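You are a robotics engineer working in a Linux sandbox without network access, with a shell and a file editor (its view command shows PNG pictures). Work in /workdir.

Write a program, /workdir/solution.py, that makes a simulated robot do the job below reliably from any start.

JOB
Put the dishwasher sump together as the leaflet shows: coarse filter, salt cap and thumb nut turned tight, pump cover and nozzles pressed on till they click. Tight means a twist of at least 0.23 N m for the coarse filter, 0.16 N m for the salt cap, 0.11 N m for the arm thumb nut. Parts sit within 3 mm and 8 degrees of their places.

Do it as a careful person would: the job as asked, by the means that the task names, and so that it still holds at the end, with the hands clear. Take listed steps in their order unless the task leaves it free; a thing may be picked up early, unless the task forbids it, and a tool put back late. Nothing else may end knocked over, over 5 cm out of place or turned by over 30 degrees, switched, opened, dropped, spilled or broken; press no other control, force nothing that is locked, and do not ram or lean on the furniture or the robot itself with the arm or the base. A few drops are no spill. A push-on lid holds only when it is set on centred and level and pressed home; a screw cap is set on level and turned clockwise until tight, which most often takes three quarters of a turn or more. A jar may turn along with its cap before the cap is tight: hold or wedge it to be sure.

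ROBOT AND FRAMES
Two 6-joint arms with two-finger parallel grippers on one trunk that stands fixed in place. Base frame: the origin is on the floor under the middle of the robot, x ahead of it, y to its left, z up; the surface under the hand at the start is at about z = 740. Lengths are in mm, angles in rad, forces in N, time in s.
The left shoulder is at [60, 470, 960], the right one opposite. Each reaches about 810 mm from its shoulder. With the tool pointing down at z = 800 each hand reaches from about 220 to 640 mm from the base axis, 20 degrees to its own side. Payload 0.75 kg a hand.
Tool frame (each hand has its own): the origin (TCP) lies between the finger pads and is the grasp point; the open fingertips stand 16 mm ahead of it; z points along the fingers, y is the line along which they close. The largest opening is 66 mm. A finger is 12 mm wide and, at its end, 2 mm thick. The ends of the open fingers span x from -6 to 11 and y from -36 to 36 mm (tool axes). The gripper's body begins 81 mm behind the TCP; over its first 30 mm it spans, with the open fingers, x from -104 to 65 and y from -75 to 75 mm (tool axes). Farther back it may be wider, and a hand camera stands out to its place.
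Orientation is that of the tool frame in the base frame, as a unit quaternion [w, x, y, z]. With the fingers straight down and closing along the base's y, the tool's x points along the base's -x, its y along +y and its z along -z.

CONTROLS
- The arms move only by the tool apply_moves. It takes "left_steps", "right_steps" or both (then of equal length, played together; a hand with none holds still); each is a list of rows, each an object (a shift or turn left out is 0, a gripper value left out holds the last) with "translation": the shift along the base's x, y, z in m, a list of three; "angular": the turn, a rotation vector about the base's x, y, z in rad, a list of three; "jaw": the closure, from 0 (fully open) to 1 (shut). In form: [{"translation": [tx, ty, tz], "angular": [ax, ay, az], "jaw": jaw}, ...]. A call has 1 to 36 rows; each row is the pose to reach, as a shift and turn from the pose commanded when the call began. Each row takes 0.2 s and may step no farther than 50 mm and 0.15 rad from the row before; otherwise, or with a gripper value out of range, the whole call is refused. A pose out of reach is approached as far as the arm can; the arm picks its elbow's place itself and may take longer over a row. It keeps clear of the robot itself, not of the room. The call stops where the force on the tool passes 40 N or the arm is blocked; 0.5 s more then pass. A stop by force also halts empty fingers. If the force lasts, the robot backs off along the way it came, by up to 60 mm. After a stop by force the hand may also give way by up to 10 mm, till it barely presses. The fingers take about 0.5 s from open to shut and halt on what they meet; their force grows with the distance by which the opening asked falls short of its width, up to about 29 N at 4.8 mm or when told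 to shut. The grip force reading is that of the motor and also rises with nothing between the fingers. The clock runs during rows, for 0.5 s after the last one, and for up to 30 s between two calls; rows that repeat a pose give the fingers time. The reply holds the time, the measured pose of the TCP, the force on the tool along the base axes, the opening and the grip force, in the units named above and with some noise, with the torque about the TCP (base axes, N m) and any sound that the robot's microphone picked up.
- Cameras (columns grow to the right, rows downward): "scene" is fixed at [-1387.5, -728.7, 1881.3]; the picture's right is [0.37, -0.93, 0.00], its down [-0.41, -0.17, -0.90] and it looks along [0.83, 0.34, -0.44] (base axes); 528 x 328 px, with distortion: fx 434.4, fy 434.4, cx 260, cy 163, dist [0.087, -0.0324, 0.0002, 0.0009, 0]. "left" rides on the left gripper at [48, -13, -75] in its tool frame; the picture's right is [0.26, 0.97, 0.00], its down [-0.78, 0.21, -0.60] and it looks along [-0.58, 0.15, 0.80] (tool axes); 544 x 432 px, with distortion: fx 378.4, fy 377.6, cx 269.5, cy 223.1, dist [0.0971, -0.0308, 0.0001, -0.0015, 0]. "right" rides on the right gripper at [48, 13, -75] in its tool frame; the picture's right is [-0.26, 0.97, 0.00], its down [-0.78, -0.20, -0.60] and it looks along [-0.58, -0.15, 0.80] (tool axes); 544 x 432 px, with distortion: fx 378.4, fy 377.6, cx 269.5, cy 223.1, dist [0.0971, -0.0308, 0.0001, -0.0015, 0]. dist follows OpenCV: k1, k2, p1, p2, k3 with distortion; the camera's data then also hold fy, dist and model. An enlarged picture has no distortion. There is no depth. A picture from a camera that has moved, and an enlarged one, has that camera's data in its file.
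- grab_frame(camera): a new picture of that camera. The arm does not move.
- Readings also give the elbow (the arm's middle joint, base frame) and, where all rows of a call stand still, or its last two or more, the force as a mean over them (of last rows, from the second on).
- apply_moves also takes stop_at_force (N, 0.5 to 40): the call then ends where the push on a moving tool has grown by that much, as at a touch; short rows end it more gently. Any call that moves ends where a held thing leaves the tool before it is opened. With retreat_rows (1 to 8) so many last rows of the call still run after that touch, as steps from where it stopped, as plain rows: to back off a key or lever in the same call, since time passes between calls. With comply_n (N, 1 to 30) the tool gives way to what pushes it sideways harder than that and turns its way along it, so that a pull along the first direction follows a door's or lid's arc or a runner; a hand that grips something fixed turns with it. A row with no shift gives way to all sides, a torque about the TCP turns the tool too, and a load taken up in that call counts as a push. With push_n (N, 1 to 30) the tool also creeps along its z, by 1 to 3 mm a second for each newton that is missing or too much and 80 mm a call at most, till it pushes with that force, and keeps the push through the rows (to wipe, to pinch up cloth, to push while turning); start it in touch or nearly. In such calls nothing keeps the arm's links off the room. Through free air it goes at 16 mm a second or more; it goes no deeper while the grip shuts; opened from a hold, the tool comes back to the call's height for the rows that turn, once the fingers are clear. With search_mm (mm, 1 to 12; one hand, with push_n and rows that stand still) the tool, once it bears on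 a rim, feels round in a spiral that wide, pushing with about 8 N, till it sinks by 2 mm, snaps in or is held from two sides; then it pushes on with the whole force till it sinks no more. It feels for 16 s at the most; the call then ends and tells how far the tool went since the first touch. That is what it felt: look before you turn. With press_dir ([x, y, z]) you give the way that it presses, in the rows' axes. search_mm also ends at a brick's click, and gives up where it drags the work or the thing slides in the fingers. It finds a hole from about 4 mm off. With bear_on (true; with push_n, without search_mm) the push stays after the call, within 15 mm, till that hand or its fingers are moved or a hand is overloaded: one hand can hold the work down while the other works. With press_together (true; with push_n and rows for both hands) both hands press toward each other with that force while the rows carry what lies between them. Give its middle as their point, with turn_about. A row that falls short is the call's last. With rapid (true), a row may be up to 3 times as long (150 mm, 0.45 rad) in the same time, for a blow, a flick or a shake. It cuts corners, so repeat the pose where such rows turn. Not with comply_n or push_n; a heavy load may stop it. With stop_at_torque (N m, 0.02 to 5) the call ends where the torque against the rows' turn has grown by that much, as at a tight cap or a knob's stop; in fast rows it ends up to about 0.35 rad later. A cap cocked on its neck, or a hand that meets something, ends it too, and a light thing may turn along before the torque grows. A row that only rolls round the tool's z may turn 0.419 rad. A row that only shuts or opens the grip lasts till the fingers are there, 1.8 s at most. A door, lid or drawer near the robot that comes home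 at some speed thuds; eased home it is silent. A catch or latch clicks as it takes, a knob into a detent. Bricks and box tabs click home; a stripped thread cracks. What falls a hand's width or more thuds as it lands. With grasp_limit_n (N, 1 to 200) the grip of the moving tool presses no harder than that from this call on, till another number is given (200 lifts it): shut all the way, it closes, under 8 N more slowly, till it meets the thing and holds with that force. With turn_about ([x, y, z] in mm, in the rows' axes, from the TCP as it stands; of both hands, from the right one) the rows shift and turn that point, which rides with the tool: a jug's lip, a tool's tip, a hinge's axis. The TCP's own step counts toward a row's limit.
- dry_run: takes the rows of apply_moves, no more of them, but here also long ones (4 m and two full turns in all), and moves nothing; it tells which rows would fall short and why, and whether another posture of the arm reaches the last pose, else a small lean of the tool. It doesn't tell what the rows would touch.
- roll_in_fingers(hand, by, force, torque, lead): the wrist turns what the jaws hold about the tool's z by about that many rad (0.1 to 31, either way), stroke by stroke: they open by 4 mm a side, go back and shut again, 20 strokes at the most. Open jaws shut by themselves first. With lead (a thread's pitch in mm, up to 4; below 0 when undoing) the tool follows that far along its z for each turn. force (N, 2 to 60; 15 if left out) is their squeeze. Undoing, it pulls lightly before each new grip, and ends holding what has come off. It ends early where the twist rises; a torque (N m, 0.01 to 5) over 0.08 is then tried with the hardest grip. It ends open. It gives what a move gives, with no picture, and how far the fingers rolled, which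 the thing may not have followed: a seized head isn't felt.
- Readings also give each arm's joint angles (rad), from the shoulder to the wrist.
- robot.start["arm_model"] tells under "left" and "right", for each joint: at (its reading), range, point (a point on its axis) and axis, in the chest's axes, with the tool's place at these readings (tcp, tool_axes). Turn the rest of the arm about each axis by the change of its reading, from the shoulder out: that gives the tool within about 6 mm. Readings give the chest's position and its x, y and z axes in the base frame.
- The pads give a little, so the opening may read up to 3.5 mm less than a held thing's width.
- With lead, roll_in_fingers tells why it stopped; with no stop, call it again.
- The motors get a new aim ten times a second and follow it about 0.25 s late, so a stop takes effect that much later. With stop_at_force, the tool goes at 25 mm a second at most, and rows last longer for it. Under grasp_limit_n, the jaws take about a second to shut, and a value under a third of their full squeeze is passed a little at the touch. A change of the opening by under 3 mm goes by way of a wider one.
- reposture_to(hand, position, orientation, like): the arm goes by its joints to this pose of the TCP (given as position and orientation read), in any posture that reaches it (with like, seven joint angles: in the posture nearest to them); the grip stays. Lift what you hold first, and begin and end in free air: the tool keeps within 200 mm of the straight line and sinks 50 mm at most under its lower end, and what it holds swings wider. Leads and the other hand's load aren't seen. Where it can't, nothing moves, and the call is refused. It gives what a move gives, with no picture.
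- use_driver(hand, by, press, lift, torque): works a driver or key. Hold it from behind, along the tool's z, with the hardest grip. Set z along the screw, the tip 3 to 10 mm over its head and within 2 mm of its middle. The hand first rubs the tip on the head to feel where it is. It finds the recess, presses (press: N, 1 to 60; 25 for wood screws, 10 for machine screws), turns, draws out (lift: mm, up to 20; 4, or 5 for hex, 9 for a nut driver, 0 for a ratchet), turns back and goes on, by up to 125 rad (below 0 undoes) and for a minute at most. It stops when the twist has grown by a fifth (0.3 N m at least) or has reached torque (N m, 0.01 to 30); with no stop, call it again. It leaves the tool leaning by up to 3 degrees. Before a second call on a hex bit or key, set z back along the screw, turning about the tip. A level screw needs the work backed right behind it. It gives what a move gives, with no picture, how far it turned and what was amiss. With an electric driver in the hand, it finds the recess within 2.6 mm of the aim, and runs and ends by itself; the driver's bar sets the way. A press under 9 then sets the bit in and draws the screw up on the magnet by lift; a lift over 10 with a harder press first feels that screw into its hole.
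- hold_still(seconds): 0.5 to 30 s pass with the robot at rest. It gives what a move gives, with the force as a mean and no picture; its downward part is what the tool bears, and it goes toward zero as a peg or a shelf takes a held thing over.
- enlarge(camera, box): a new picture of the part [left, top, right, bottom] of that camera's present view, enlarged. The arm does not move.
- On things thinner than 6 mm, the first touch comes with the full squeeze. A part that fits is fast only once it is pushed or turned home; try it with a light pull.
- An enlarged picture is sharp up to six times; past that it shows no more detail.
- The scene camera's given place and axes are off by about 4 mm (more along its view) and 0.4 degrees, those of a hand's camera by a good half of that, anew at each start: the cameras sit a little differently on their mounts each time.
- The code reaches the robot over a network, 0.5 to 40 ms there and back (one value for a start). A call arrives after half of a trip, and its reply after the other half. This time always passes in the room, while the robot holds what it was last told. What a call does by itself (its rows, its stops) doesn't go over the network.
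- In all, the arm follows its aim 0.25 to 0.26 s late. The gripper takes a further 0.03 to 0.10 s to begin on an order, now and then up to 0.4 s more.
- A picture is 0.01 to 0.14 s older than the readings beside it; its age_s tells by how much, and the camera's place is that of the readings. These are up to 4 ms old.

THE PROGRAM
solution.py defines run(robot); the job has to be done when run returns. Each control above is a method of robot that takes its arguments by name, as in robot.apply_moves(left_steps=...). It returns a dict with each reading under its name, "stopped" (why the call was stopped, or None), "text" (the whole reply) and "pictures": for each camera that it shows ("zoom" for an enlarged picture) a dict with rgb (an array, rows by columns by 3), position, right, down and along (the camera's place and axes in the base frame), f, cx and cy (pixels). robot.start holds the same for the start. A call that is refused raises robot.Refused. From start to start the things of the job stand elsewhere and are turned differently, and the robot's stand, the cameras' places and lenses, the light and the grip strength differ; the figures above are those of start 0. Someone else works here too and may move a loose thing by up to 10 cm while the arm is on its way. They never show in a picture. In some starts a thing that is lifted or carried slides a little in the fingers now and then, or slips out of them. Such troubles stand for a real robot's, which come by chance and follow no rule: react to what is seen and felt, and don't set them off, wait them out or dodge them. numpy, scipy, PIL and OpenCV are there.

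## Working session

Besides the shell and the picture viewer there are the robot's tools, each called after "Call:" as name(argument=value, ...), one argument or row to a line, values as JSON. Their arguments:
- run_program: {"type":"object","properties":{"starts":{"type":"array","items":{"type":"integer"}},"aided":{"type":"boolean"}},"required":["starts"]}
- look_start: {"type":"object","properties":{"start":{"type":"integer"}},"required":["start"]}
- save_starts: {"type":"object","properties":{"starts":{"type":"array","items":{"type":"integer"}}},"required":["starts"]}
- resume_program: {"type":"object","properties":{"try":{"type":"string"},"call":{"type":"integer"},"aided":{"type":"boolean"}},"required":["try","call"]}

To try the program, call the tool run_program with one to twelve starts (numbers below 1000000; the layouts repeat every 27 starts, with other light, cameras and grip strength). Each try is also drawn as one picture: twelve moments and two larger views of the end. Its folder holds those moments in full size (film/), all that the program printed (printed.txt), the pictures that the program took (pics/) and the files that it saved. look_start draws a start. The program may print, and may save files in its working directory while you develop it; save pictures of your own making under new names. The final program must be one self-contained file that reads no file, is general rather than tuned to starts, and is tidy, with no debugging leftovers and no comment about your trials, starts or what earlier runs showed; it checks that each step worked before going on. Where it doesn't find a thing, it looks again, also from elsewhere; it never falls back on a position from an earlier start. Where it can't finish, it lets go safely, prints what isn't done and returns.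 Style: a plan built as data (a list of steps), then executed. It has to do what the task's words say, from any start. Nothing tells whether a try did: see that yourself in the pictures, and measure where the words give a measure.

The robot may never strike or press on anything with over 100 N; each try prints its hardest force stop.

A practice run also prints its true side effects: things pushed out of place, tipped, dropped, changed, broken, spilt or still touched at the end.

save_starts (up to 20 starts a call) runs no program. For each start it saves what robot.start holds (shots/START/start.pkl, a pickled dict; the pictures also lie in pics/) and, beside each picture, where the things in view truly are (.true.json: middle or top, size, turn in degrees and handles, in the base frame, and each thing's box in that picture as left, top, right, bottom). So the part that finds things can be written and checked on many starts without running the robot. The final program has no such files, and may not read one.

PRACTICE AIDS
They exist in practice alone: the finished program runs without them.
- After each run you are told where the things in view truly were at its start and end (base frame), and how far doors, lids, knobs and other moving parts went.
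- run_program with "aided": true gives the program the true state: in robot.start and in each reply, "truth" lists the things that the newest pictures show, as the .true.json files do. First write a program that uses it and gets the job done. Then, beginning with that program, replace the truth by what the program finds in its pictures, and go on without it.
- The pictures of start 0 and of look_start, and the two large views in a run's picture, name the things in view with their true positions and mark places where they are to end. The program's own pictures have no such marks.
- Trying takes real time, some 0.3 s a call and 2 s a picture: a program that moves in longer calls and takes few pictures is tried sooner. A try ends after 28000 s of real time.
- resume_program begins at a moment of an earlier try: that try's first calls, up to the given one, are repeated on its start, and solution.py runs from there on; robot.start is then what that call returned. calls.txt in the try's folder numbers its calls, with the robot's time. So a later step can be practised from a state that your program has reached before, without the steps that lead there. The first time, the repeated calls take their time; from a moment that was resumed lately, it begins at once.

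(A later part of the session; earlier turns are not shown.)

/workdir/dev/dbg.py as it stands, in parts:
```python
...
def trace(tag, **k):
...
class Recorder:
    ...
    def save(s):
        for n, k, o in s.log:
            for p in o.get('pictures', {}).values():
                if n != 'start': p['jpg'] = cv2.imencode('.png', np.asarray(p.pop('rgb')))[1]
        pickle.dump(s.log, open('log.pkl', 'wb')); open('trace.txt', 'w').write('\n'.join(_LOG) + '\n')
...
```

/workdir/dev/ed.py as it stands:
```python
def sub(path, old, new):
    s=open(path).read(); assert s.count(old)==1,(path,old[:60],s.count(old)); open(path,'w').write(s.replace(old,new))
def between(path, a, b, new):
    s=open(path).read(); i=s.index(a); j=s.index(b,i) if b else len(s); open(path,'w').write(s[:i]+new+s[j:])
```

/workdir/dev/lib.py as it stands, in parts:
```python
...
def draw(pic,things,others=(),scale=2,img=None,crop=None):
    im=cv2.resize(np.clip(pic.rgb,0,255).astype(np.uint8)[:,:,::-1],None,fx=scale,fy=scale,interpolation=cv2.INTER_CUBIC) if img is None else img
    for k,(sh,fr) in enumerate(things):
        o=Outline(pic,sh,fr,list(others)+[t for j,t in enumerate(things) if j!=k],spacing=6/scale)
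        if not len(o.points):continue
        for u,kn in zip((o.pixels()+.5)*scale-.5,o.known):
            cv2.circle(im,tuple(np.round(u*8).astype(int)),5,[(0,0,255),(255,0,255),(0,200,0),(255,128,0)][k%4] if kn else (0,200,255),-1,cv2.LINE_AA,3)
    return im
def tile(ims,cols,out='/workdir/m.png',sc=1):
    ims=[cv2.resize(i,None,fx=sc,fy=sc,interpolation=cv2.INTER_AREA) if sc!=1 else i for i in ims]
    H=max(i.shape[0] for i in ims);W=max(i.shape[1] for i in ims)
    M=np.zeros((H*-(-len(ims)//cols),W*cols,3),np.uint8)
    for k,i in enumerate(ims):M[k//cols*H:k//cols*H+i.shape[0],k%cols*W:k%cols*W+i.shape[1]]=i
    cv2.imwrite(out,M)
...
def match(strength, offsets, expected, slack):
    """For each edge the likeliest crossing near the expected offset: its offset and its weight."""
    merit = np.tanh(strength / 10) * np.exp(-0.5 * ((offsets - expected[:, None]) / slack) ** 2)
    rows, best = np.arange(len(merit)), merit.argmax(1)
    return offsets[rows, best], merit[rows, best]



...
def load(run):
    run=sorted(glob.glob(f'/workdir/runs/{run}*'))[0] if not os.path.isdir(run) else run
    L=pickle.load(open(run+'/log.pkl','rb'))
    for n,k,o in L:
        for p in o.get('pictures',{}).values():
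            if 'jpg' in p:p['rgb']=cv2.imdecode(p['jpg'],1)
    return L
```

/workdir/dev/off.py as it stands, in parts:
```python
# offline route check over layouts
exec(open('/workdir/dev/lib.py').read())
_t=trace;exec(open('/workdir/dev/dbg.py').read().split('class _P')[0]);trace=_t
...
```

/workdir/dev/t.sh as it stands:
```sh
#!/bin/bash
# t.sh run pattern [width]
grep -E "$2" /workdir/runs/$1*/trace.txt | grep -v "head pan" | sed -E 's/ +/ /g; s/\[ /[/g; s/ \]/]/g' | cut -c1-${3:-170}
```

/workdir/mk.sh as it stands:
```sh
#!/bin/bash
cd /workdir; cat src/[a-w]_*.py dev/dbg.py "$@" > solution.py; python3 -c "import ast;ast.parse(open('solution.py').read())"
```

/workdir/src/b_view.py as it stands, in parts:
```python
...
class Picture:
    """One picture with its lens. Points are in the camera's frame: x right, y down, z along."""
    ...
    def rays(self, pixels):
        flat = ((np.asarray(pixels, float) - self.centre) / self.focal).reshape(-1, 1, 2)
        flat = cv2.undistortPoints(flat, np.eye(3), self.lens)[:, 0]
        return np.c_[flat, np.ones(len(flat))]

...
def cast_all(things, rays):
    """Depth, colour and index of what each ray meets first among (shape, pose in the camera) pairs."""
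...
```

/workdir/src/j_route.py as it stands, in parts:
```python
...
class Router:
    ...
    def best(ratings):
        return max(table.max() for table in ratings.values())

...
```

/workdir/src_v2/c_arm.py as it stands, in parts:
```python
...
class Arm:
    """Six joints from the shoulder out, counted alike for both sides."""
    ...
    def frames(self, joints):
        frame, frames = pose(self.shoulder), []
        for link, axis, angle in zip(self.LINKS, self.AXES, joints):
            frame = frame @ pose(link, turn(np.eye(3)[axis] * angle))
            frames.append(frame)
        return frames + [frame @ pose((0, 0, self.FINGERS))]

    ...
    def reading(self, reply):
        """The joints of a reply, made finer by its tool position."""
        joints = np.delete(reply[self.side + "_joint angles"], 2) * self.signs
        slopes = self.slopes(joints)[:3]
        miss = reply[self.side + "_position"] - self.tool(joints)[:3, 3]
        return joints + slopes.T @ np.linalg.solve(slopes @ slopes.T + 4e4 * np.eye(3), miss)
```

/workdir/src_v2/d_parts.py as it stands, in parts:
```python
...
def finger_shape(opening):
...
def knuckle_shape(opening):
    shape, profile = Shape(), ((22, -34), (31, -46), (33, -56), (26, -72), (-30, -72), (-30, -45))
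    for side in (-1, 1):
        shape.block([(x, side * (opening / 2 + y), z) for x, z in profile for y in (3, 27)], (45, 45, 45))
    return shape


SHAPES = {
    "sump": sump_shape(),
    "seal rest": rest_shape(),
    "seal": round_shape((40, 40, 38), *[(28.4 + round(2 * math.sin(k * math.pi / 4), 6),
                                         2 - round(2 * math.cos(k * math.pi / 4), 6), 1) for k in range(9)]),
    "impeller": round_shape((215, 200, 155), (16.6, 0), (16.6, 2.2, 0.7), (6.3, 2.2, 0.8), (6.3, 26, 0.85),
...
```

```bash
cd /workdir && for s in 9 22 1 4 3 12; do echo == $s; dev/t.sh 026_start$s '\] (TROUBLE|STOPPED|TEXT|seek|entered.*d False e)' 110 | sed 's/thing //; s/entered //; s/entered False entry.*off//'| head -12; done; dev/t.sh 026_start9 '.' 120 | grep -v "\] turn" | tail -52 | head -36
```

```text
== 9
[95] impeller  [0.2 -0.54 15.55 0.4 0.54 -0.18]
[135] flat screen  [-0.26 0.33 7.03 0.25 0.23 0.21]
[221] TROUBLE what the salt cap is not where it was
[225] seek salt cap [([469.0, -74.0, 750.0], 0)]
[780] TROUBLE what the thumb nut does not get tight
[782] STOPPED stopped in row 5 (left hand): the force on the tool passed its limit at 40 N (the readings are f
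== 22
[139] impeller  [0.08 -0.51 14.12 -0.34 -0.03 0.03]
[156] impeller  [0.15 0.2 14.26 -0.01 -0.03 0.2]
[169] impeller  [0.14 0.39 14.19 1.19 0.73 -0.08]
[182] impeller  [0.66 -2.06 16.24 -0.17 -0.31 0.52]
[227] flat screen  [0.26 1.37 6.4 0.3 -0.11 -0.25]
[252] TROUBLE what the flat screen does not sit right
[855] TROUBLE what the thumb nut does not get tight
[857] STOPPED stopped in row 4 (right hand): the force on the tool passed its limit at 40 N (the readings are 
== 1
/workdir/runs/026_start1/trace.txt:[70] seal  [0.04 0
/workdir/runs/026_start1/trace.txt:[134] TROUBLE what the left hand doesn't reach
/workdir/runs/026_start1/trace.txt:[507] TROUBLE what the thumb nut is not where it was
/workdir/runs/026_start1/trace.txt:[512] seek thumb nut [([372.0, -299.0, 749.0], 0)]
/workdir/runs/026_start1/trace.txt:[763] TROUBLE what the thumb nut does not get tight
/workdir/runs/026_start1/trace.txt:[765] STOPPED stopped in row 14 (right hand): the force on the tool passed 
/workdir/runs/026_start12/trace.txt:[81] TEXT heard: thud
/workdir/runs/026_start12/trace.txt:[146] TROUBLE what the left hand doesn't reach
/workdir/runs/026_start12/trace.txt:[324] salt cap  [0
/workdir/runs/026_start12/trace.txt:[508] TROUBLE what the salt cap does not get tight
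/workdir/runs/026_start12/trace.txt:[510] STOPPED stopped in row 18 (left hand): the force on the tool passed 
== 4
[102] impeller  [-0.56 -0.28 14.46 0.05 -0.47 -0.03]
[552] TEXT left hand out of reach, approached as far as the arm can: row 21 (row 21: the arm would meet the ro
[553] TROUBLE what the left arm was stopped: out of reach
[558] TEXT left hand out of reach, approached as far as the arm can: row 2 (row 2: the arm would meet the robo
[559] TROUBLE what the left arm was stopped: out of reach
== 3
[140] TROUBLE what the flat screen does not sit right
[151] TROUBLE what the flat screen is not where it was
[155] seek flat screen [([586.0, 111.0, 800.0], 0)]
[157] seek flat screen [([586.0, 111.0, 800.0], 0)]
[160] seek flat screen [([586.0, 111.0, 800.0], 0)]
[163] seek flat screen [([586.0, 111.0, 800.0], 0)]
[166] seek flat screen [([586.0, 111.0, 800.0], 0)]
== 12
[81] TEXT heard: thud
[146] TROUBLE what the left hand doesn't reach
[324] salt cap  [0.27 1.02 2.08 -0.31 0.37 0.2]
[508] TROUBLE what the salt cap does not get tight
[510] STOPPED stopped in row 18 (left hand): the force on the tool passed its limit at 40 N (the readings are 
[761] lower miss [0.32 -0.16 1.38]
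[762] shut hand left thing thumb nut width 28.80 expected 29.60 miss [0.32 -0.16 1.38]
[762] stroke hand left thing thumb nut height -6.01
[775] sight left sump True 1.00 50 f 378 sur 24 [516.05 84.81 0.02 0.25 -0.38 -90.55]
[775] sight left thumb nut True 0.57 185 f 378 sur 0 [10.03 33.99 110.03 -0. 0. 63.82]
[775] truth dishwasher sump [515.0, 86.0, 798.0] [740.0, 857.0] -90.00 0
[775] truth spray arm [549.0, 76.0, 842.0] [833.0, 852.0] -90.00 0
[775] truth arm thumb nut [548.0, 76.0, 858.0] [850.0, 867.0] -23.00 0
[776] travel left 908.28 miss [-0.54 0.15 3.]
[776] lower miss [0.6 -0.06 -22.98]
[777] lower miss [0.88 -0.91 -1.44]
[778] lower miss [-0.05 0.17 -3.12]
[779] lower miss [0.68 0.53 2.37]
[780] shut hand left thing thumb nut width 28.50 expected 29.60 miss [0.68 0.53 2.37]
[780] TROUBLE what the thumb nut does not get tight
[782] STOPPED stopped in row 5 (left hand): the force on the tool passed its limit at 40 N (the readings are from after 
[783] travel left 895.30 miss [204.48 58.29 96.36]
[783] Traceback (most recent call last):
 File "solution.py", line 1591, in attempt
 action(*arguments)
 ~~~~~~^^^^^^^^^^^^
 File "solution.py", line 1563, in fit
 self.skills.tighten(hand, base, seat, step.grip, step.twist)
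 ~~~~~~~~~~~~~~~~~~~^^^^^^^^^^^^^^^^^^^^^^^^^^^^^^^^^^^^^^^^^
 File "solution.py", line 1402, in tighten
 raise Trouble(f"the {thing.name} does not get tight")
<run_path>.Trouble: the thumb nut does not get tight
During handling of the above exception, another exception occurred:
Traceback (most recent call last):
 File "solution.py", line 1723, in run
 ok = job.attempt(job.fit, step, tries=2); say('RESULT', step.part, ok)
 File "solution.py", line 1595, in attempt
 self.recover(trouble)
 ~~~~~~~~~~~~^^^^^^^^^
 File "solution.py", line 1602, in recover
 self.skills.put_away(hand)
```

```bash
cd /workdir && sed -i 's#/workdir/runs/$1\*/trace.txt#/workdir/runs/$1/trace.txt#' dev/t.sh && cat > dev/turns.py <<'EOF'
import sys,re
on=False
for l in open(f'/workdir/runs/{sys.argv[1]}/trace.txt'):
    m=re.search(r'\] stroke hand (\w+) thing (.*) height (.*)',l)
    if m:
        on=sys.argv[2] in m[2]
        if on:print('\n',l[:5],m[1][0],m[3].strip(),end=': ')
    m=re.search(r'\] turn angle (\S+) felt (\S+)',l)
    if m and on:print(int(float(m[2])*100),end=' ')
    m=re.search(r'\] truth (.*?) \[(.*?)\] \[(.*?)\] (\S+)',l)
    if m and on and sys.argv[2] in m[1]:print('|',m[3].split(',')[0],m[4],end='')
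print()
EOF
for s in 9 22 1; do python3 dev/turns.py 026_start$s nut; done; python3 dev/turns.py 026_start12 salt; python3 dev/turns.py 026_start9 salt;python3 dev/turns.py 026_start9 coarse
```

```text
 [555] l 1.13: -5 -1 -2 -3 0 | 856.0 84.00
 [568] l 0.19: -1 -13 -7 -6 -7 3 2 -4 -8 | 856.0 -16.00
 [587] l -0.54: -11 -6 -5 -2 1 -3 -6 -6 -8 -2 | 855.0 -123.00
 [606] l -0.99: -4 -5 -3 -8 -10 1 -9 -7 -6 1 | 855.0 123.00
 [626] l -1.65: -3 -6 -2 -6 -13 -6 -17 1 -4 -1 | 854.0 17.00
 [644] l -2.23: -2 -3 -15 -5 -8 -14 -16 -8 -12 -13 | 853.0 -96.00
 [666] l -2.76: -16 -9 -14 -15 -12 -6 -10 -6 -6 -5 | 853.0 159.00
 [686] l -3.33: -12 -5 1 1 -8 -6 1 -3 -9 -4 | 852.0 50.00
 [705] l -4.45: -6 -10 -13 -3 -11 -19 -9 -3 -14 -7 | 852.0 -59.00
 [724] l -5.25: -12 -12 1 -12 -8 -7 -1 -7 -8 0 | 851.0 -165.00
 [743] l -5.31: -5 -5 -6 -3 -6 -16 -11 -6 -13 -8 -10 | 850.0 77.00
 [762] l -6.01: -7 -8 -12 -6 -7 -11 -7 -8 -9 | 850.0 -23.00

 [638] r -0.14: -2 1 3 3 4 | 856.0 -105.00
 [653] r 0.16: 5 3 -1 -1 3 0 1 11 10 7 6 -2 | 856.0 123.00
 [674] r -0.75: -4 4 6 4 1 -2 -9 -1 -4 2 -7 | 855.0 0.00
 [694] r -1.73: 3 5 2 1 3 1 -1 3 1 4 9 | 854.0 -124.00
 [715] r -2.15: 7 1 1 4 -3 0 3 3 -1 6 5 0 | 854.0 101.00
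 [737] r -0.86: -6 2 2 -4 -1 -4 2 -1 2 3 2 -12 | 853.0 -28.00
 [760] r -1.84: 0 3 3 -7 -10 -4 -6 -3 -4 -9 -6 -1 | 852.0 -158.00
 [782] r -3.83: 3 -5 2 0 4 0 3 1 -1 9 6 -2 | 851.0 68.00
 [804] r -4.97: -4 | 851.0 68.00
 [814] r -4.45: -5 | 851.0 67.00
 [825] r -5.27: 2 | 851.0 66.00
 [836] r -4.97: 10 4 1 5 2 2 2 1 3 -2 -1 | 851.0 -51.00

 [534] r 0.42: -6 2 0 | 857.0 -142.00
 [548] r 0.38: -1 -13 -13 -3 -5 -8 -8 -9 -3 9 | 856.0 113.00
 [568] r -0.23: -10 -3 -1 0 2 3 -1 -4 -2 | 855.0 20.00
 [587] r -0.65: -12 3 5 5 4 13 1 1 2 4 | 855.0 -86.00
 [606] r -1.35: -11 -9 -3 7 1 4 4 -1 10 9 | 854.0 163.00
 [624] r -1.99: -13 -12 -7 3 1 -4 -10 -1 7 2 | 854.0 52.00
 [645] r -2.62: -15 -6 -8 1 -1 0 -11 -6 -11 4 | 853.0 -52.00
 [663] r -3.21: 1 3 2 5 0 -1 1 0 2 | 852.0 -153.00
 [681] r -4.40: 8 0 2 7 1 2 2 3 6 -7 -1 | 852.0 90.00
 [702] r -4.89: -3 -3 1 5 5 4 7 6 3 | 851.0 -10.00
 [722] r -5.46: -7 4 -3 2 0 5 -1 6 11 | 851.0 -110.00
 [743] r -6.33: -2 5 2 -2 4 10 1 3 4 | 850.0 149.00

 [341] r -0.48: -6 -6 -6 0 | 796.0 -97.00
 [355] l -0.21: 2 | 796.0 -98.00
 [367] l -0.27: 11 -7 0 -1 5 -10 -11 -6 -17 | 795.0 166.00
 [385] l -1.51: 2 0 1 2 -8 -7 -11 -9 -9 | 794.0 65.00
 [403] l -2.67: -4 | 793.0 56.00
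 [413] l -2.32: 3 | 793.0 56.00
 [423] l -2.44: -16 -10 -5 -4 -9 -5 -15 -9 -4 | 792.0 -44.00
 [442] l -3.78: 6 -4 | 792.0 -64.00
 [453] l -3.87: -1 -2 | 792.0 -85.00
 [466] l -4.26: 0 | 792.0 -94.00
 [477] l -4.45: 2 0 | 792.0 -114.00
 [487] l -4.68: -1 3 5 -3 -3 -3 -4 -7 -10 7 | 790.0 140.00

 [247] r 0.07: 6 2 -4 -5 | 796.0 134.00
 [261] r -0.90: -3 -2 6 3 -4 10 -4 -10 -9 -2 | 794.0 23.00
 [279] r -2.27: 5 0 9 10 8 12 11 7 0 5 | 793.0 -82.00
 [298] r -3.34: 7 1 4 8 7 3 5 5 1 -15 -1 | 792.0 160.00
 [318] r -4.44: -8 2 5 6 13 7 3 10 13 3 7 | 791.0 43.00
 [337] r -5.64: -13 0 4 10 4 3 9 1 1 7 | 789.0 -68.00
 [357] r -6.84: 10 -5 -2 7 -2 13 5 5 1 11 | 788.0 -173.00
 [376] r -8.11: 35 62 48 | 788.0 177.00| 788.0 177.00

 [465] l 4.69: 7 8 10 7 7 10 5 0 7 7 8 5 -1 7 11 | 763.0 -35.00
 [491] l 0.77: 3 23 71 37 90 | 763.0 -59.00| 763.0 -59.00
```

```bash
cd /workdir && dev/t.sh 026_start4 '^\[(54[6-9]|55[0-3])\]' 330 | tail -7; dev/t.sh 026_start12 '^\[(7[2-9]|8[0-4]|13[7-9]|14[0-6])\]' 140 | grep -v lower; dev/t.sh 026_start1 '^\[(12[0-9]|13[0-4])\]' 140 | grep -v lower | tail -9; dev/t.sh 026_start3 'seated flat|entered thing flat|truth flat'; dev/t.sh 026_start22 'seated flat|entered thing flat|truth flat'
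```

```text
[550] RESULT spray arm True
[550] KEEP thumb nut
[550] route thumb nut left merit -12.57 tilt,way,yaw [36. -180. 230.] None
[551] travel right 946.52 miss [-1. -1.04 -0.35]
[552] TEXT left hand out of reach, approached as far as the arm can: row 21 (row 21: the arm would meet the robot's body; short by 6.0 mm and 0.017 rad)
[553] travel left 790.09 miss [4.02 3.59 3.97]
[553] TROUBLE what the left arm was stopped: out of reach
[72] travel left 904.02 miss [0.07 0.61 0.89]
[73] sight left orange nozzle True 0.79 316 f 1325 sur 0 [12.87 -0.05 25.08 153.29 -54.57 -45.73]
[75] sink over 3.98 behind 0.00 force [-0.4 2.9 2.2] aside [0. 0.]
[76] sink over 0.23 behind 0.23 force [-2.9 9.2 3.4] aside [-1.22 0.18]
[77] sink over 0.22 behind 3.72 force [-1.2 6.4 6.3] aside [-0.13 -0.95]
[78] sink over 0.16 behind 7.16 force [-4.9 10.7 7.9] aside [-0.06 -1.56]
[81] TEXT heard: thud
[81] KEEP seal
[81] route seal left merit -8.25 tilt,way,yaw [0. 50. 10.] None
[82] travel left 838.41 miss [-0.11 0.9 -0.44]
[83] sight left seal True 1.00 438 f 625 sur 0 [413.43 320.35 9. -0. 0. -63.]
[84] travel left 777.35 miss [0.97 -0.4 1.56]
[141] shut hand left thing impeller width 11.60 expected 12.60 miss [-0.39 -0.92 -0.08]
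[143] sight left impeller True 0.64 255 f 806 sur 11 [5.95 -0.1 28.45 1.11 -176.81 2.19]
[143] held thing impeller change [-2.01 -0.52 1.55 1.5 -2.13 -0.]
[144] travel left 825.38 miss [1.18 0.26 1.05]
[145] sight left sump True 0.67 243 f 378 sur 9 [545.69 90.44 -0. -0.01 -0.05 -89.62]
[146] sight left impeller True 0.68 240 f 785 sur 111 [6.11 -0.27 24.8 -1.42 175.29 -8.2]
[146] TROUBLE what the left hand doesn't reach
[124] travel left 784.30 miss [1.28 1.64 0.81]
[125] sight left flat screen True 0.79 301 f 378 sur 30 [572.99 143.47 -0.09 0.03 0. -100.91]
[129] shut hand left thing flat screen width 33.40 expected 32.80 miss [-0.02 0.32 0.43]
[131] sight left flat screen True 0.64 485 f 390 sur 20 [48.07 -6.56 2.34 87.05 -131.44 -21.9]
[131] held thing flat screen change [-0.44 0.57 0.06 -1.73 -6.28 2.21]
[132] travel left 827.58 miss [3.09 -3.34 34.18]
[133] sight left sump True 0.83 133 f 378 sur 205 [519.31 -59.46 0.07 -0.02 -0.01 -84.12]
[134] sight left flat screen True 0.57 459 f 378 sur 14 [48.34 -6.66 2.82 87.41 -131.94 -21.12]
[134] TROUBLE what the left hand doesn't reach
[134] entered thing flat screen entered True entry 6.60 clicked False off [-0.75 0.74 -1.09 0.09 0.09 0.13]
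[140] truth flat screen [577.0, 117.0, 800.0] [790.0, 810.0] -100.00 0
[227] entered thing flat screen entered False entry 6.60 clicked False off [0.26 1.37 6.4 0.3 -0.11 -0.25]
[246] entered thing flat screen entered True entry 6.60 clicked False off [-0.5 1.47 -1.17 0.15 -0.42 -0.92]
[252] truth flat screen [493.0, -3.0, 800.0] [790.0, 810.0] -93.00 0
[279] entered thing flat screen entered True entry 6.60 clicked False off [-0.04 2.33 2.6 -2.04 -0.8 -0.03]
[285] truth flat screen [496.0, -5.0, 805.0] [790.0, 821.0] -90.00 4
```

```bash
cd /workdir && grep -h "seated.*flat" runs/026_start{3,22}/trace.txt | cut -c1-150; cat > dev/vv.py <<'EOF'
# vv.py run:idx,idx run:idx ... [-n] [-sX] [-cN]
exec(open('/workdir/dev/lib.py').read())
a=sys.argv[1:];sc=float(([x[2:] for x in a if x.startswith('-s')]+[1])[0]);cols=int(([x[2:] for x in a if x.startswith('-c')]+[3])[0]);ims=[]
for spec in a:
    if spec[0]=='-':continue
    run,idx=spec.split(':');L=load('/workdir/runs/'+run)
    for i in map(int,idx.split(',')):
        o=L[i][2];d=list(o['pictures'].values())[0];p=Picture(d);im=cv2.resize(np.ascontiguousarray(np.asarray(d['rgb'])[:,:,::-1]),None,fx=sc,fy=sc,interpolation=cv2.INTER_CUBIC if sc>=1 else cv2.INTER_AREA)
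        if '-n' not in a:
            for name,F,own,w in o.get('fits',[]): im=draw(p,[(SHAPES[name],F)],[(finger_shape(w),own),(knuckle_shape(w),own)],scale=sc,img=im)
        cv2.putText(im,f'{run[-2:]}:{i}',(4,16),0,.55,(0,255,255),2);ims.append(im)
tile(ims,min(cols,len(ims)))
EOF
python3 dev/vv.py 026_start3:140 026_start22:252,285 026_start1:131 026_start12:143,146 -c3 && python3 - <<'EOF'
exec(open('/workdir/dev/lib.py').read())
L=load('/workdir/runs/026_start12')
for i,(n,k,o) in enumerate(L[:135]):
    t=[(t['centre'],t['tilt']) for t in o.get('truth',[]) if 'orange' in t['name']]
    if i>66 and o.get('pictures') and t:print(i,t)
EOF
```

```text
[140] seated thing flat screen free 0.73 off [-2.89 -4.78  2.97 -0.06  3.61  0.  ] home 0.53 felt True
[252] seated thing flat screen free 0.74 off [ 2.75  2.52 -3.69  1.84  1.68 -0.03] home 0.52 felt True
[285] seated thing flat screen free 0.56 off [-1.35  0.9   4.31 -2.23  2.68  0.05] home 0.64 felt True
71 [([675.0, 181.0, 774.0], 0), ([359.0, -198.0, 749.0], 0)]
73 [([285.0, -136.0, 767.0], 0), ([359.0, -198.0, 749.0], 0)]
83 [([106.0, -146.0, 54.0], 90), ([359.0, -198.0, 749.0], 0)]
85 [([106.0, -146.0, 54.0], 90), ([359.0, -198.0, 749.0], 0)]
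91 [([106.0, -146.0, 54.0], 90), ([359.0, -198.0, 749.0], 0)]
93 [([106.0, -146.0, 54.0], 90)]
94 [([106.0, -146.0, 54.0], 90)]
109 [([106.0, -146.0, 54.0], 90)]
110 [([106.0, -146.0, 54.0], 90)]
113 [([106.0, -146.0, 54.0], 90)]
115 [([106.0, -146.0, 54.0], 90)]
121 [([106.0, -146.0, 54.0], 90)]
123 [([106.0, -146.0, 54.0], 90)]
134 [([106.0, -146.0, 54.0], 90)]
```

View /workdir/m.png

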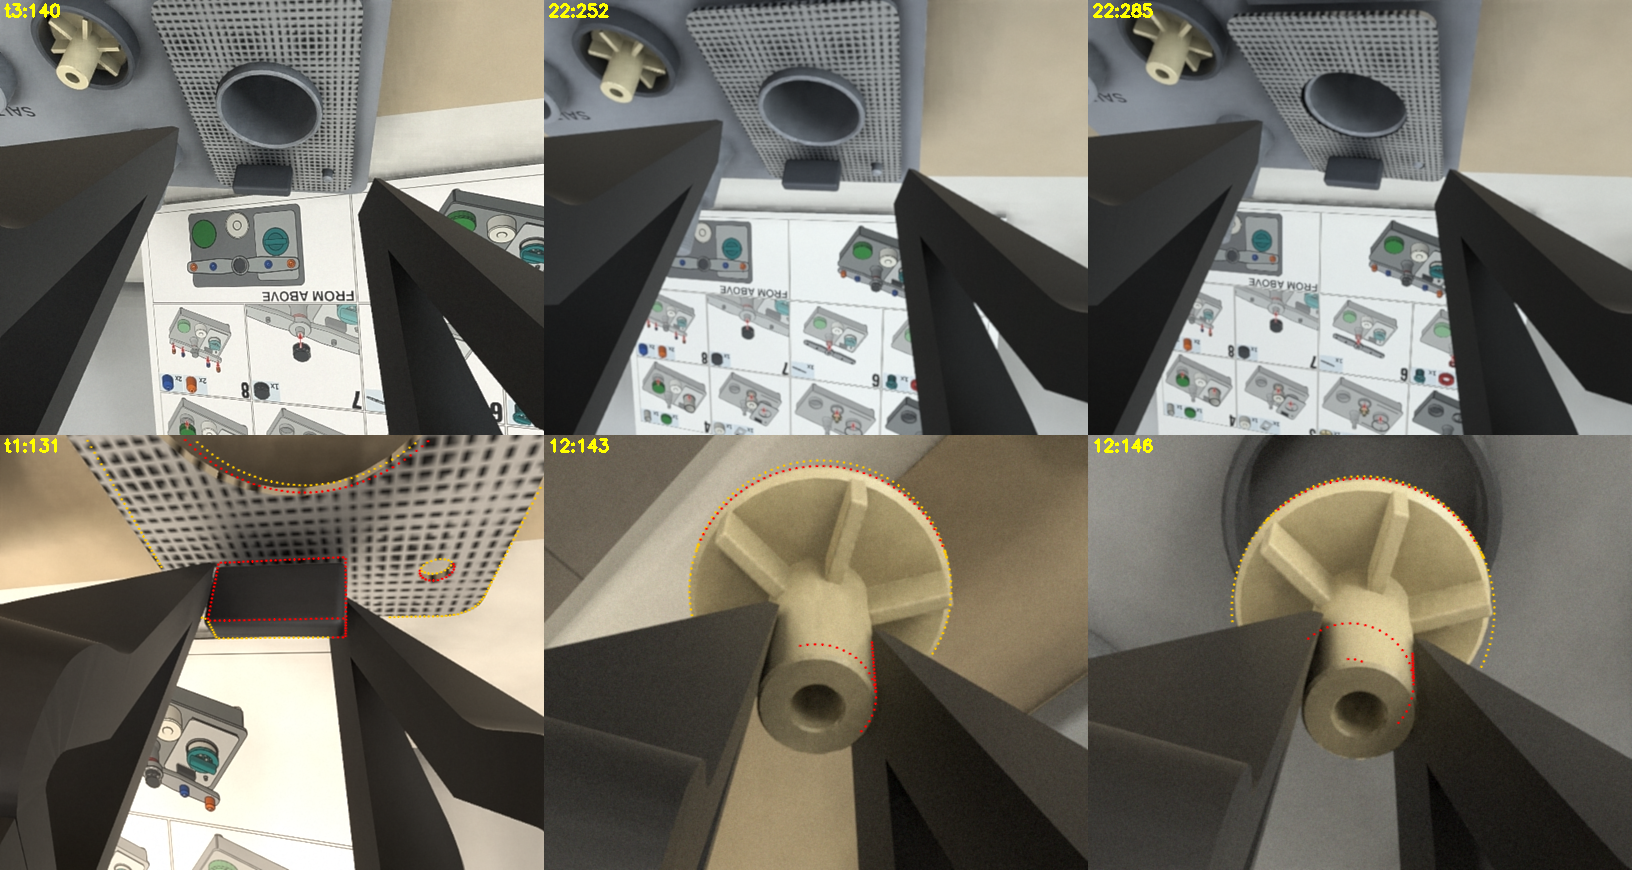

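```bash
cd /workdir && python3 - <<'EOF'
exec(open('/workdir/dev/lib.py').read())
L=load('/workdir/runs/026_start12')
for i in range(72,83):
    n,k,o=L[i]
    if 'left_position' in o: print(i,n,len(k.get('left_steps',[])),o['left_position'],o['left_width'],o['left_wrist_force'],[round(s['jaw'],2) for s in k.get('left_steps',[])][-1:],o['left_joint angles'])
EOF
dev/t.sh 026_start12 'fetch|prospect' 150
```

```text
72 apply_moves 26 [284.4, -133.4, 788.7] 14.4 [0.7, -1.6, 3.0] [1.0] [1.213, 0.89, 0.0, 1.203, 0.017, 0.449, 0.038]
74 apply_moves 4 [283.7, -133.3, 779.2] 14.4 [-0.9, 2.3, 2.6] [1.0] [1.215, 0.908, 0.0, 1.203, 0.012, 0.429, 0.052]
75 apply_moves 3 [284.6, -133.4, 775.3] 14.4 [-0.4, 2.9, 2.2] [1.0] [1.215, 0.915, 0.0, 1.203, 0.003, 0.417, 0.066]
76 apply_moves 3 [283.5, -133.3, 771.6] 14.4 [-2.9, 9.2, 3.4] [1.0] [1.215, 0.922, 0.0, 1.204, 0.012, 0.412, 0.054]
77 apply_moves 3 [284.4, -134.3, 771.5] 14.4 [-1.2, 6.4, 6.3] [1.0] [1.215, 0.923, 0.0, 1.204, 0.0, 0.403, 0.066]
78 apply_moves 3 [284.6, -134.8, 771.5] 14.4 [-4.9, 10.7, 7.9] [1.0] [1.215, 0.925, 0.0, 1.201, 0.01, 0.403, 0.052]
79 apply_moves 2 [284.5, -134.9, 771.7] 14.4 [-1.6, 4.4, -0.2] [1.0] [1.213, 0.925, 0.0, 1.201, 0.016, 0.403, 0.049]
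80 apply_moves 3 [283.2, -135.3, 771.7] 24.6 [-2.0, 3.4, -0.9] [0.63] [1.216, 0.925, 0.0, 1.201, 0.014, 0.407, 0.049]
81 apply_moves 6 [283.0, -134.5, 797.2] 24.4 [4.9, -11.9, -5.0] [0.63] [1.216, 0.871, 0.0, 1.213, 0.01, 0.445, 0.045]
82 apply_moves 23 [417.2, 321.6, 804.0] 65.6 [-1.0, 1.2, 2.2] [0.0] [0.384, 0.389, 0.0, 1.962, 0.03, 0.766, 0.188]
[48] prospect now -15.09 best (np.float64(15.091084843290194), array([-2.70000000e+01, 3.30654636e-15, 0.00000000e+00]))
[61] fetch orange nozzle left merit -31.75 tilt,way,yaw [33. 140. -210.] [280. -135.]
```

```bash
cd /workdir && cat > dev/z2.py <<'EOF'
def run(robot):
    r = Recorder(robot)
    L = pickle.load(open('/workdir/runs/026_start12/log.pkl', 'rb'))
    def show():
        o = r.grab_frame(camera='left'); print([(t['centre'], t['tilt']) for t in o['truth'] if 'orange' in t['name']][:1])
    show()
    for i in range(75, 82):
        n, k, o = L[i]
        if i == 81:
            st = k['left_steps']; print([np.round(np.array(s['translation'])*1000,1).tolist() for s in st])
            r.apply_moves(left_steps=st[:2]); show(); break
        getattr(r, n)(**k); show()
    r.save()
EOF
./mk.sh dev/z2.py
```

```text
(no output)
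```

Call:
resume_program(
  try="026_start12",
  call=74,
  aided=true,
)

```text
start 12: the program ran to its end; ended at 157 s after 15 calls; force stops 0; side effects: none; picture: runs/027_start12/film.png
truly, at the start (base frame, mm): dishwasher sump middle [575.0, 85.0, 798.0], turned -90.0 degrees; sump seal middle [417.0, 320.0, 751.0], turned -63.0 degrees; flat screen middle [634.0, 285.0, 750.0], turned -75.0 degrees; fine filter middle [440.0, 40.0, 769.0], turned -25.0 degrees; pump impeller middle [557.0, -101.0, 753.0], turned -85.0 degrees; bearing ring middle [324.0, -76.0, 744.0], turned -175.0 degrees; spray arm middle [369.0, 126.0, 750.0], turned -92.0 degrees; coarse filter middle [648.0, -165.0, 773.0], turned 75.0 degrees; pump cover middle [530.0, -171.0, 756.0], turned 179.0 degrees; salt cap middle [445.0, -130.0, 750.0], turned -90.0 degrees; arm thumb nut middle [305.0, 86.0, 749.0], turned -79.0 degrees; blue nozzle middle [412.0, -42.0, 747.0], turned 143.0 degrees; orange nozzle middle [675.0, 181.0, 749.0], turned -166.0 degrees; blue nozzle middle [503.0, -106.0, 747.0], turned 161.0 degrees; orange nozzle middle [359.0, -198.0, 749.0], turned -72.0 degrees; yellow baby bottle middle [450.0, -255.0, 796.0], turned -90.0 degrees
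truly, at the end (base frame, mm): dishwasher sump middle [550.0, 91.0, 798.0], turned -90.0 degrees; sump seal middle [417.0, 320.0, 751.0], turned -63.0 degrees; flat screen middle [634.0, 285.0, 750.0], turned -75.0 degrees; fine filter middle [440.0, 40.0, 769.0], turned -25.0 degrees; bearing ring middle [324.0, -76.0, 744.0], turned -175.0 degrees; spray arm middle [369.0, 126.0, 750.0], turned -92.0 degrees; coarse filter middle [648.0, -165.0, 773.0], turned 75.0 degrees; pump cover middle [530.0, -171.0, 756.0], turned 179.0 degrees; salt cap middle [445.0, -130.0, 750.0], turned -90.0 degrees; arm thumb nut middle [305.0, 86.0, 749.0], turned -79.0 degrees; orange nozzle middle [286.0, -137.0, 749.0], turned 150.0 degrees; bottle teat middle [365.0, -250.0, 758.0], turned -90.0 degrees; bottle teat middle [365.0, -318.0, 758.0], turned -90.0 degrees; yellow baby bottle middle [450.0, -255.0, 796.0], turned -90.0 degrees; bottle teat middle [365.0, -386.0, 758.0], turned -90.0 degrees; green baby bottle middle [535.0, -255.0, 796.0], turned -90.0 degrees
[([284.0, -136.0, 757.0], 1)]
[([285.0, -136.0, 754.0], 0)]
[([284.0, -135.0, 750.0], 0)]
[([284.0, -136.0, 750.0], 0)]
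[([285.0, -139.0, 750.0], 0)]
[([286.0, -138.0, 750.0], 0)]
[([286.0, -137.0, 749.0], 0)]
[[-0.9, -1.7, 12.7], [-1.2, -1.3, 21.0], [-1.5, -0.9, 29.3], [-1.7, -0.5, 37.6], [-1.7, -0.5, 37.6], [-1.7, -0.5, 37.6]]
[([286.0, -137.0, 749.0], 0)]
```

```bash
cd /workdir && cat > dev/z2.py <<'EOF'
def run(robot):
    r = Recorder(robot)
    def show():
        o = r.grab_frame(camera='left'); print([(t['centre'], t['tilt']) for t in o['truth'] if 'orange' in t['name']][:1])
    show()
    r.apply_moves(left_steps=[{'translation': [0, 0, 0], 'jaw': 0.63}]); show()
    r.apply_moves(left_steps=[{'translation': [-.0009, -.0017, .0127], 'jaw': 0.63}, {'translation': [-.0012, -.0013, .021], 'jaw': 0.63}]); show()
    r.apply_moves(left_steps=[{'translation': [0, 0, .008], 'jaw': 0.63}, {'translation': [0, 0, .016], 'jaw': 0.63}]); show()
    r.save()
EOF
./mk.sh dev/z2.py; ls runs/026_start12/film | head -20; sed -n 78,84p runs/026_start12/calls.txt | cut -c1-160
```

```text
00_0s.png
01_30s.png
02_63s.png
03_117s.png
04_148s.png
05_184s.png
06_234s.png
07_290s.png
08_361s.png
09_498s.png
10_614s.png
11_716s.png
78 153.7 s apply_moves
79 154.6 s apply_moves
80 155.7 s apply_moves
81 157.4 s apply_moves
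82 163.0 s apply_moves
83 163.0 s enlarge
84 164.4 s apply_moves
```

Call:
resume_program(
  try="026_start12",
  call=79,
  aided=true,
)

```text
start 12: the program ran to its end; ended at 157 s after 7 calls; force stops 0; side effects: none; picture: runs/028_start12/film.png
truly, at the start (base frame, mm): dishwasher sump middle [575.0, 85.0, 798.0], turned -90.0 degrees; sump seal middle [417.0, 320.0, 751.0], turned -63.0 degrees; flat screen middle [634.0, 285.0, 750.0], turned -75.0 degrees; fine filter middle [440.0, 40.0, 769.0], turned -25.0 degrees; pump impeller middle [557.0, -101.0, 753.0], turned -85.0 degrees; bearing ring middle [324.0, -76.0, 744.0], turned -175.0 degrees; spray arm middle [369.0, 126.0, 750.0], turned -92.0 degrees; coarse filter middle [648.0, -165.0, 773.0], turned 75.0 degrees; pump cover middle [530.0, -171.0, 756.0], turned 179.0 degrees; salt cap middle [445.0, -130.0, 750.0], turned -90.0 degrees; arm thumb nut middle [305.0, 86.0, 749.0], turned -79.0 degrees; blue nozzle middle [412.0, -42.0, 747.0], turned 143.0 degrees; orange nozzle middle [675.0, 181.0, 749.0], turned -166.0 degrees; blue nozzle middle [503.0, -106.0, 747.0], turned 161.0 degrees; orange nozzle middle [359.0, -198.0, 749.0], turned -72.0 degrees; yellow baby bottle middle [450.0, -255.0, 796.0], turned -90.0 degrees
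truly, at the end (base frame, mm): dishwasher sump middle [550.0, 91.0, 798.0], turned -90.0 degrees; sump seal middle [417.0, 320.0, 751.0], turned -63.0 degrees; flat screen middle [634.0, 285.0, 750.0], turned -75.0 degrees; fine filter middle [440.0, 40.0, 769.0], turned -25.0 degrees; bearing ring middle [324.0, -76.0, 744.0], turned -175.0 degrees; spray arm middle [369.0, 126.0, 750.0], turned -92.0 degrees; coarse filter middle [648.0, -165.0, 773.0], turned 75.0 degrees; pump cover middle [530.0, -171.0, 756.0], turned 179.0 degrees; salt cap middle [445.0, -130.0, 750.0], turned -90.0 degrees; arm thumb nut middle [305.0, 86.0, 749.0], turned -79.0 degrees; orange nozzle middle [288.0, -137.0, 749.0], turned 152.0 degrees; orange nozzle middle [359.0, -198.0, 749.0], turned -72.0 degrees; bottle teat middle [365.0, -250.0, 758.0], turned -90.0 degrees; bottle teat middle [365.0, -318.0, 758.0], turned -90.0 degrees; yellow baby bottle middle [450.0, -255.0, 796.0], turned -90.0 degrees; bottle teat middle [365.0, -386.0, 758.0], turned -90.0 degrees
[([285.0, -138.0, 750.0], 0)]
[([288.0, -137.0, 749.0], 0)]
[([288.0, -137.0, 749.0], 0)]
[([288.0, -137.0, 749.0], 0)]
```

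```bash
cd /workdir && cat > dev/z2.py <<'EOF'
def run(robot):
    r = Recorder(robot)
    for k in range(3):
        o = r.grab_frame(camera='left'); print([(t['centre'], t['tilt']) for t in o['truth'] if 'orange' in t['name']][:1])
        o = r.hold_still(seconds=0.5); print('thud' in o['text'])
    r.save()
EOF
./mk.sh dev/z2.py
```

```text
(no output)
```

Call:
resume_program(
  try="026_start12",
  call=80,
  aided=true,
)

```text
start 12: the program ran to its end; ended at 159 s after 6 calls; force stops 0; side effects: dw jet is still touched; picture: runs/029_start12/film.png
truly, at the start (base frame, mm): dishwasher sump middle [575.0, 85.0, 798.0], turned -90.0 degrees; sump seal middle [417.0, 320.0, 751.0], turned -63.0 degrees; flat screen middle [634.0, 285.0, 750.0], turned -75.0 degrees; fine filter middle [440.0, 40.0, 769.0], turned -25.0 degrees; pump impeller middle [557.0, -101.0, 753.0], turned -85.0 degrees; bearing ring middle [324.0, -76.0, 744.0], turned -175.0 degrees; spray arm middle [369.0, 126.0, 750.0], turned -92.0 degrees; coarse filter middle [648.0, -165.0, 773.0], turned 75.0 degrees; pump cover middle [530.0, -171.0, 756.0], turned 179.0 degrees; salt cap middle [445.0, -130.0, 750.0], turned -90.0 degrees; arm thumb nut middle [305.0, 86.0, 749.0], turned -79.0 degrees; blue nozzle middle [412.0, -42.0, 747.0], turned 143.0 degrees; orange nozzle middle [675.0, 181.0, 749.0], turned -166.0 degrees; blue nozzle middle [503.0, -106.0, 747.0], turned 161.0 degrees; orange nozzle middle [359.0, -198.0, 749.0], turned -72.0 degrees; yellow baby bottle middle [450.0, -255.0, 796.0], turned -90.0 degrees
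truly, at the end (base frame, mm): dishwasher sump middle [550.0, 91.0, 798.0], turned -90.0 degrees; sump seal middle [417.0, 320.0, 751.0], turned -63.0 degrees; flat screen middle [634.0, 285.0, 750.0], turned -75.0 degrees; fine filter middle [440.0, 40.0, 769.0], turned -25.0 degrees; bearing ring middle [324.0, -76.0, 744.0], turned -175.0 degrees; spray arm middle [369.0, 126.0, 750.0], turned -92.0 degrees; coarse filter middle [648.0, -165.0, 773.0], turned 75.0 degrees; pump cover middle [530.0, -171.0, 756.0], turned 179.0 degrees; salt cap middle [445.0, -130.0, 750.0], turned -90.0 degrees; arm thumb nut middle [305.0, 86.0, 749.0], turned -79.0 degrees; orange nozzle middle [281.0, -137.0, 748.0], turned 147.0 degrees; orange nozzle middle [359.0, -198.0, 749.0], turned -72.0 degrees; bottle teat middle [365.0, -250.0, 758.0], turned -90.0 degrees; bottle teat middle [365.0, -318.0, 758.0], turned -90.0 degrees; yellow baby bottle middle [450.0, -255.0, 796.0], turned -90.0 degrees; bottle teat middle [365.0, -386.0, 758.0], turned -90.0 degrees
[([280.0, -137.0, 748.0], 30)]
False
[([280.0, -137.0, 748.0], 29)]
False
[([281.0, -137.0, 748.0], 27)]
False
```

```bash
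cd /workdir && cat > dev/d1.py <<'EOF'
exec(open('/workdir/dev/lib.py').read())
L=load('/workdir/runs/026_start12');o=L[143][2];p=Picture(o['pictures']['zoom']);name,F,own,w=o['fits'][0]
ims=[]
g=np.mgrid[:p.size[1],:p.size[0]][::-1].reshape(2,-1).T;idx=cast_all([(finger_shape(w),own),(knuckle_shape(w),own),(SHAPES[name],F)],p.rays(g))[2].reshape(p.size[::-1])
im=np.clip(p.rgb*1.6,0,255)[:,:,::-1].astype(np.uint8).copy()
for k,c in enumerate([(0,255,0),(255,0,0),(0,0,255)]):cv2.drawContours(im,cv2.findContours((idx==k).astype(np.uint8),cv2.RETR_LIST,1)[0],-1,c,1)
ims.append(im)
L=load('/workdir/runs/026_start22');i=[i for i,(n,k,o) in enumerate(L) if any(f[0]=='impeller' for f in o.get('fits',[]))]
for j in (i[0],i[-2]):
    o=L[j][2];p=Picture(o['pictures']['zoom']);name,F,own,w=o['fits'][0];ims.append(draw(p,[(SHAPES[name],F)],[(finger_shape(w),own),(knuckle_shape(w),own)],scale=1))
tile(ims,3)
for run in sorted(glob.glob('/workdir/runs/026*')):
    L=pickle.load(open(run+'/log.pkl','rb'));best=[]
    for side in ('left','right'):
        arm=Arm(side,L[0][2])
        for i,(n,k,o) in enumerate(L):
            if 'left_width' in o:
                fr=arm.frames(arm.reading(o));P=np.vstack([np.linspace(fr[2][:3,3],fr[4][:3,3],10),np.linspace(fr[4][:3,3],fr[6][:3,3],6)]);d=np.hypot(P[:,0],P[:,1]);best.append((d.min(),i,side,P[d.argmin()]))
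    print(run[-7:],[(round(b[0]),b[1],b[2],b[3].round()) for b in sorted(best,key=lambda b:b[0])[:6:5]])
EOF
python3 dev/d1.py
```

```text
_start1 [(295, 141, 'left', array([ 257.,  145., 1035.])), (296, 140, 'left', array([ 257.,  145., 1036.]))]
start12 [(220, 81, 'left', array([ 203.,   83., 1026.])), (220, 75, 'left', array([ 205.,   80., 1009.]))]
start22 [(283, 257, 'left', array([ 248.,  137., 1099.])), (291, 79, 'right', array([ 248., -153., 1029.]))]
_start3 [(215, 88, 'left', array([ 200.,   79., 1024.])), (216, 83, 'left', array([ 201.,   79., 1015.]))]
_start4 [(192, 559, 'left', array([ 184.,   54., 1022.])), (195, 554, 'left', array([ 187.,   54., 1013.]))]
_start9 [(224, 388, 'left', array([ 207.,   85., 1035.])), (226, 393, 'left', array([ 215.,   67., 1005.]))]
```

View /workdir/m.png

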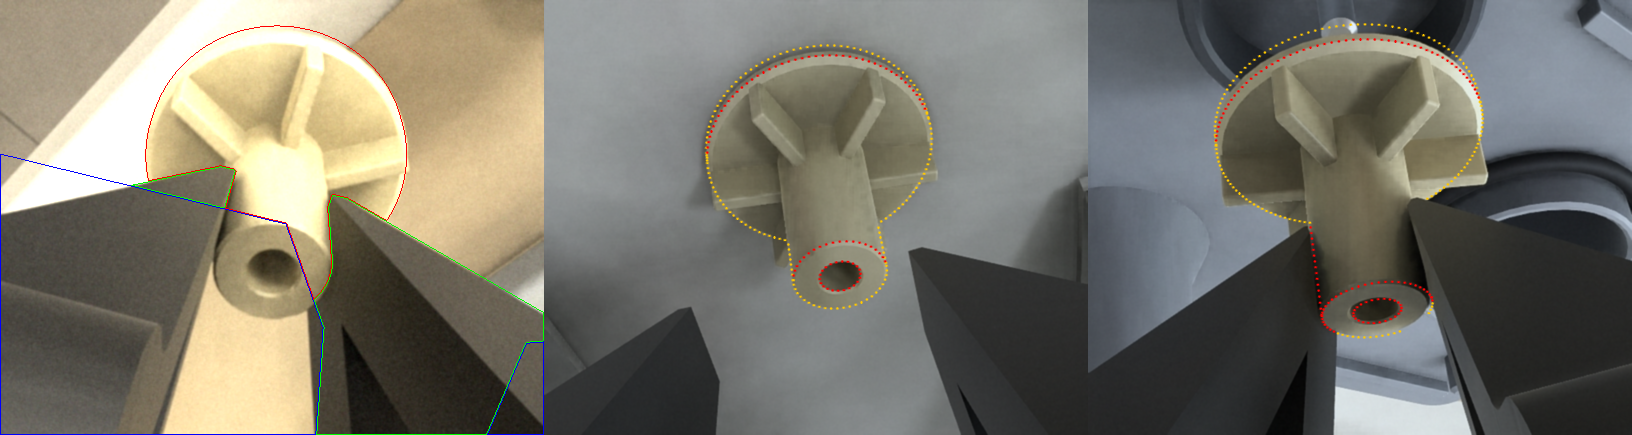

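```bash
cd /workdir && cat > dev/d2.py <<'EOF'
exec(open('/workdir/dev/lib.py').read())
L=load('/workdir/runs/026_start22');ims=[];seen=set()
for i,(n,k,o) in enumerate(L):
    if n=='grab_frame' and o.get('fits'):
        name,F,own,w=o['fits'][0];key=int(w//12)
        if key in seen:continue
        seen.add(key);p=Picture(list(o['pictures'].values())[0])
        g=np.mgrid[:p.size[1],:p.size[0]][::-1].reshape(2,-1).T;im=(255*np.clip(p.rgb/200,0,1)**.6)[:,:,::-1].astype(np.uint8).copy()
        for sh,c in zip((finger_shape(w),knuckle_shape(w)),[(0,255,0),(255,0,0)]):
            m=cast_all([(sh,own)],p.rays(g))[2].reshape(p.size[::-1])==0
            cv2.drawContours(im,cv2.findContours(m.astype(np.uint8),cv2.RETR_LIST,1)[0],-1,c,1)
        cv2.putText(im,f'{k["camera"]} {w}',(4,116),0,.55,(0,0,255),2);ims.append(im[100:])
tile(ims,3)
EOF
python3 dev/d2.py && echo ok
```

```text
ok
```

View /workdir/m.png

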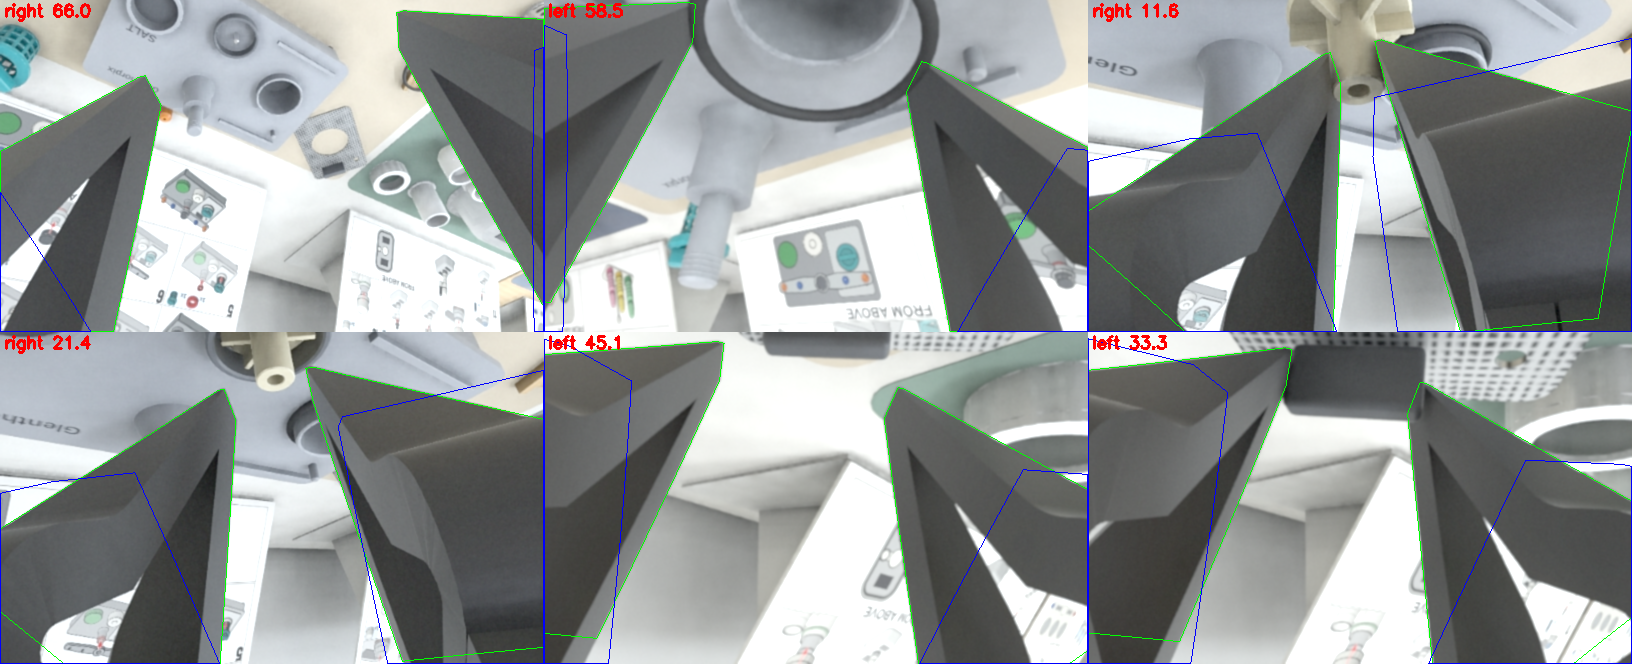

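```bash
cd /workdir && python3 - <<'EOF'
exec(open('/workdir/dev/ed.py').read())
sub('src/d_parts.py',"((22, -34), (31, -46), (33, -56), (26, -72), (-30, -72), (-30, -45))","((17, -36), (26, -46), (28, -56), (22, -72), (-30, -72), (-30, -45))")
sub('src/d_parts.py',"for x, z in profile for y in (3, 27)]","for x, z in profile for y in (6, 27)]")
EOF
cat > dev/d3.py <<'EOF'
exec(open('/workdir/dev/lib.py').read())
import re
ims=[]
for run in sys.argv[2:]:
    L=load('/workdir/runs/'+run);done=set()
    for l in open(f'/workdir/runs/{run}/trace.txt'):
        m=re.match(r'\[(\d+)\] entered thing (.*) entered',l)
        if m and m[2] not in done and re.search(sys.argv[1],m[2]):
            done.add(m[2]);i=int(m[1])
            while not any(f[0]==m[2] for f in L[i][2].get('fits',[])):i-=1
            o=L[i][2];p=Picture(list(o['pictures'].values())[0]);name,F,own,w=o['fits'][-1]
            im=draw(p,[(SHAPES[name],F)],[(finger_shape(w),own),(knuckle_shape(w),own)],scale=1)[20:400,72:472].copy();cv2.putText(im,f'{run[9:]}:{i}',(4,16),0,.55,(0,255,255),2);ims.append(im)
tile(ims,4)
EOF
python3 dev/d3.py 'cover|fine|ring|nut|salt|arm' 026_start9 026_start22 && echo ok
```

```text
ok
```

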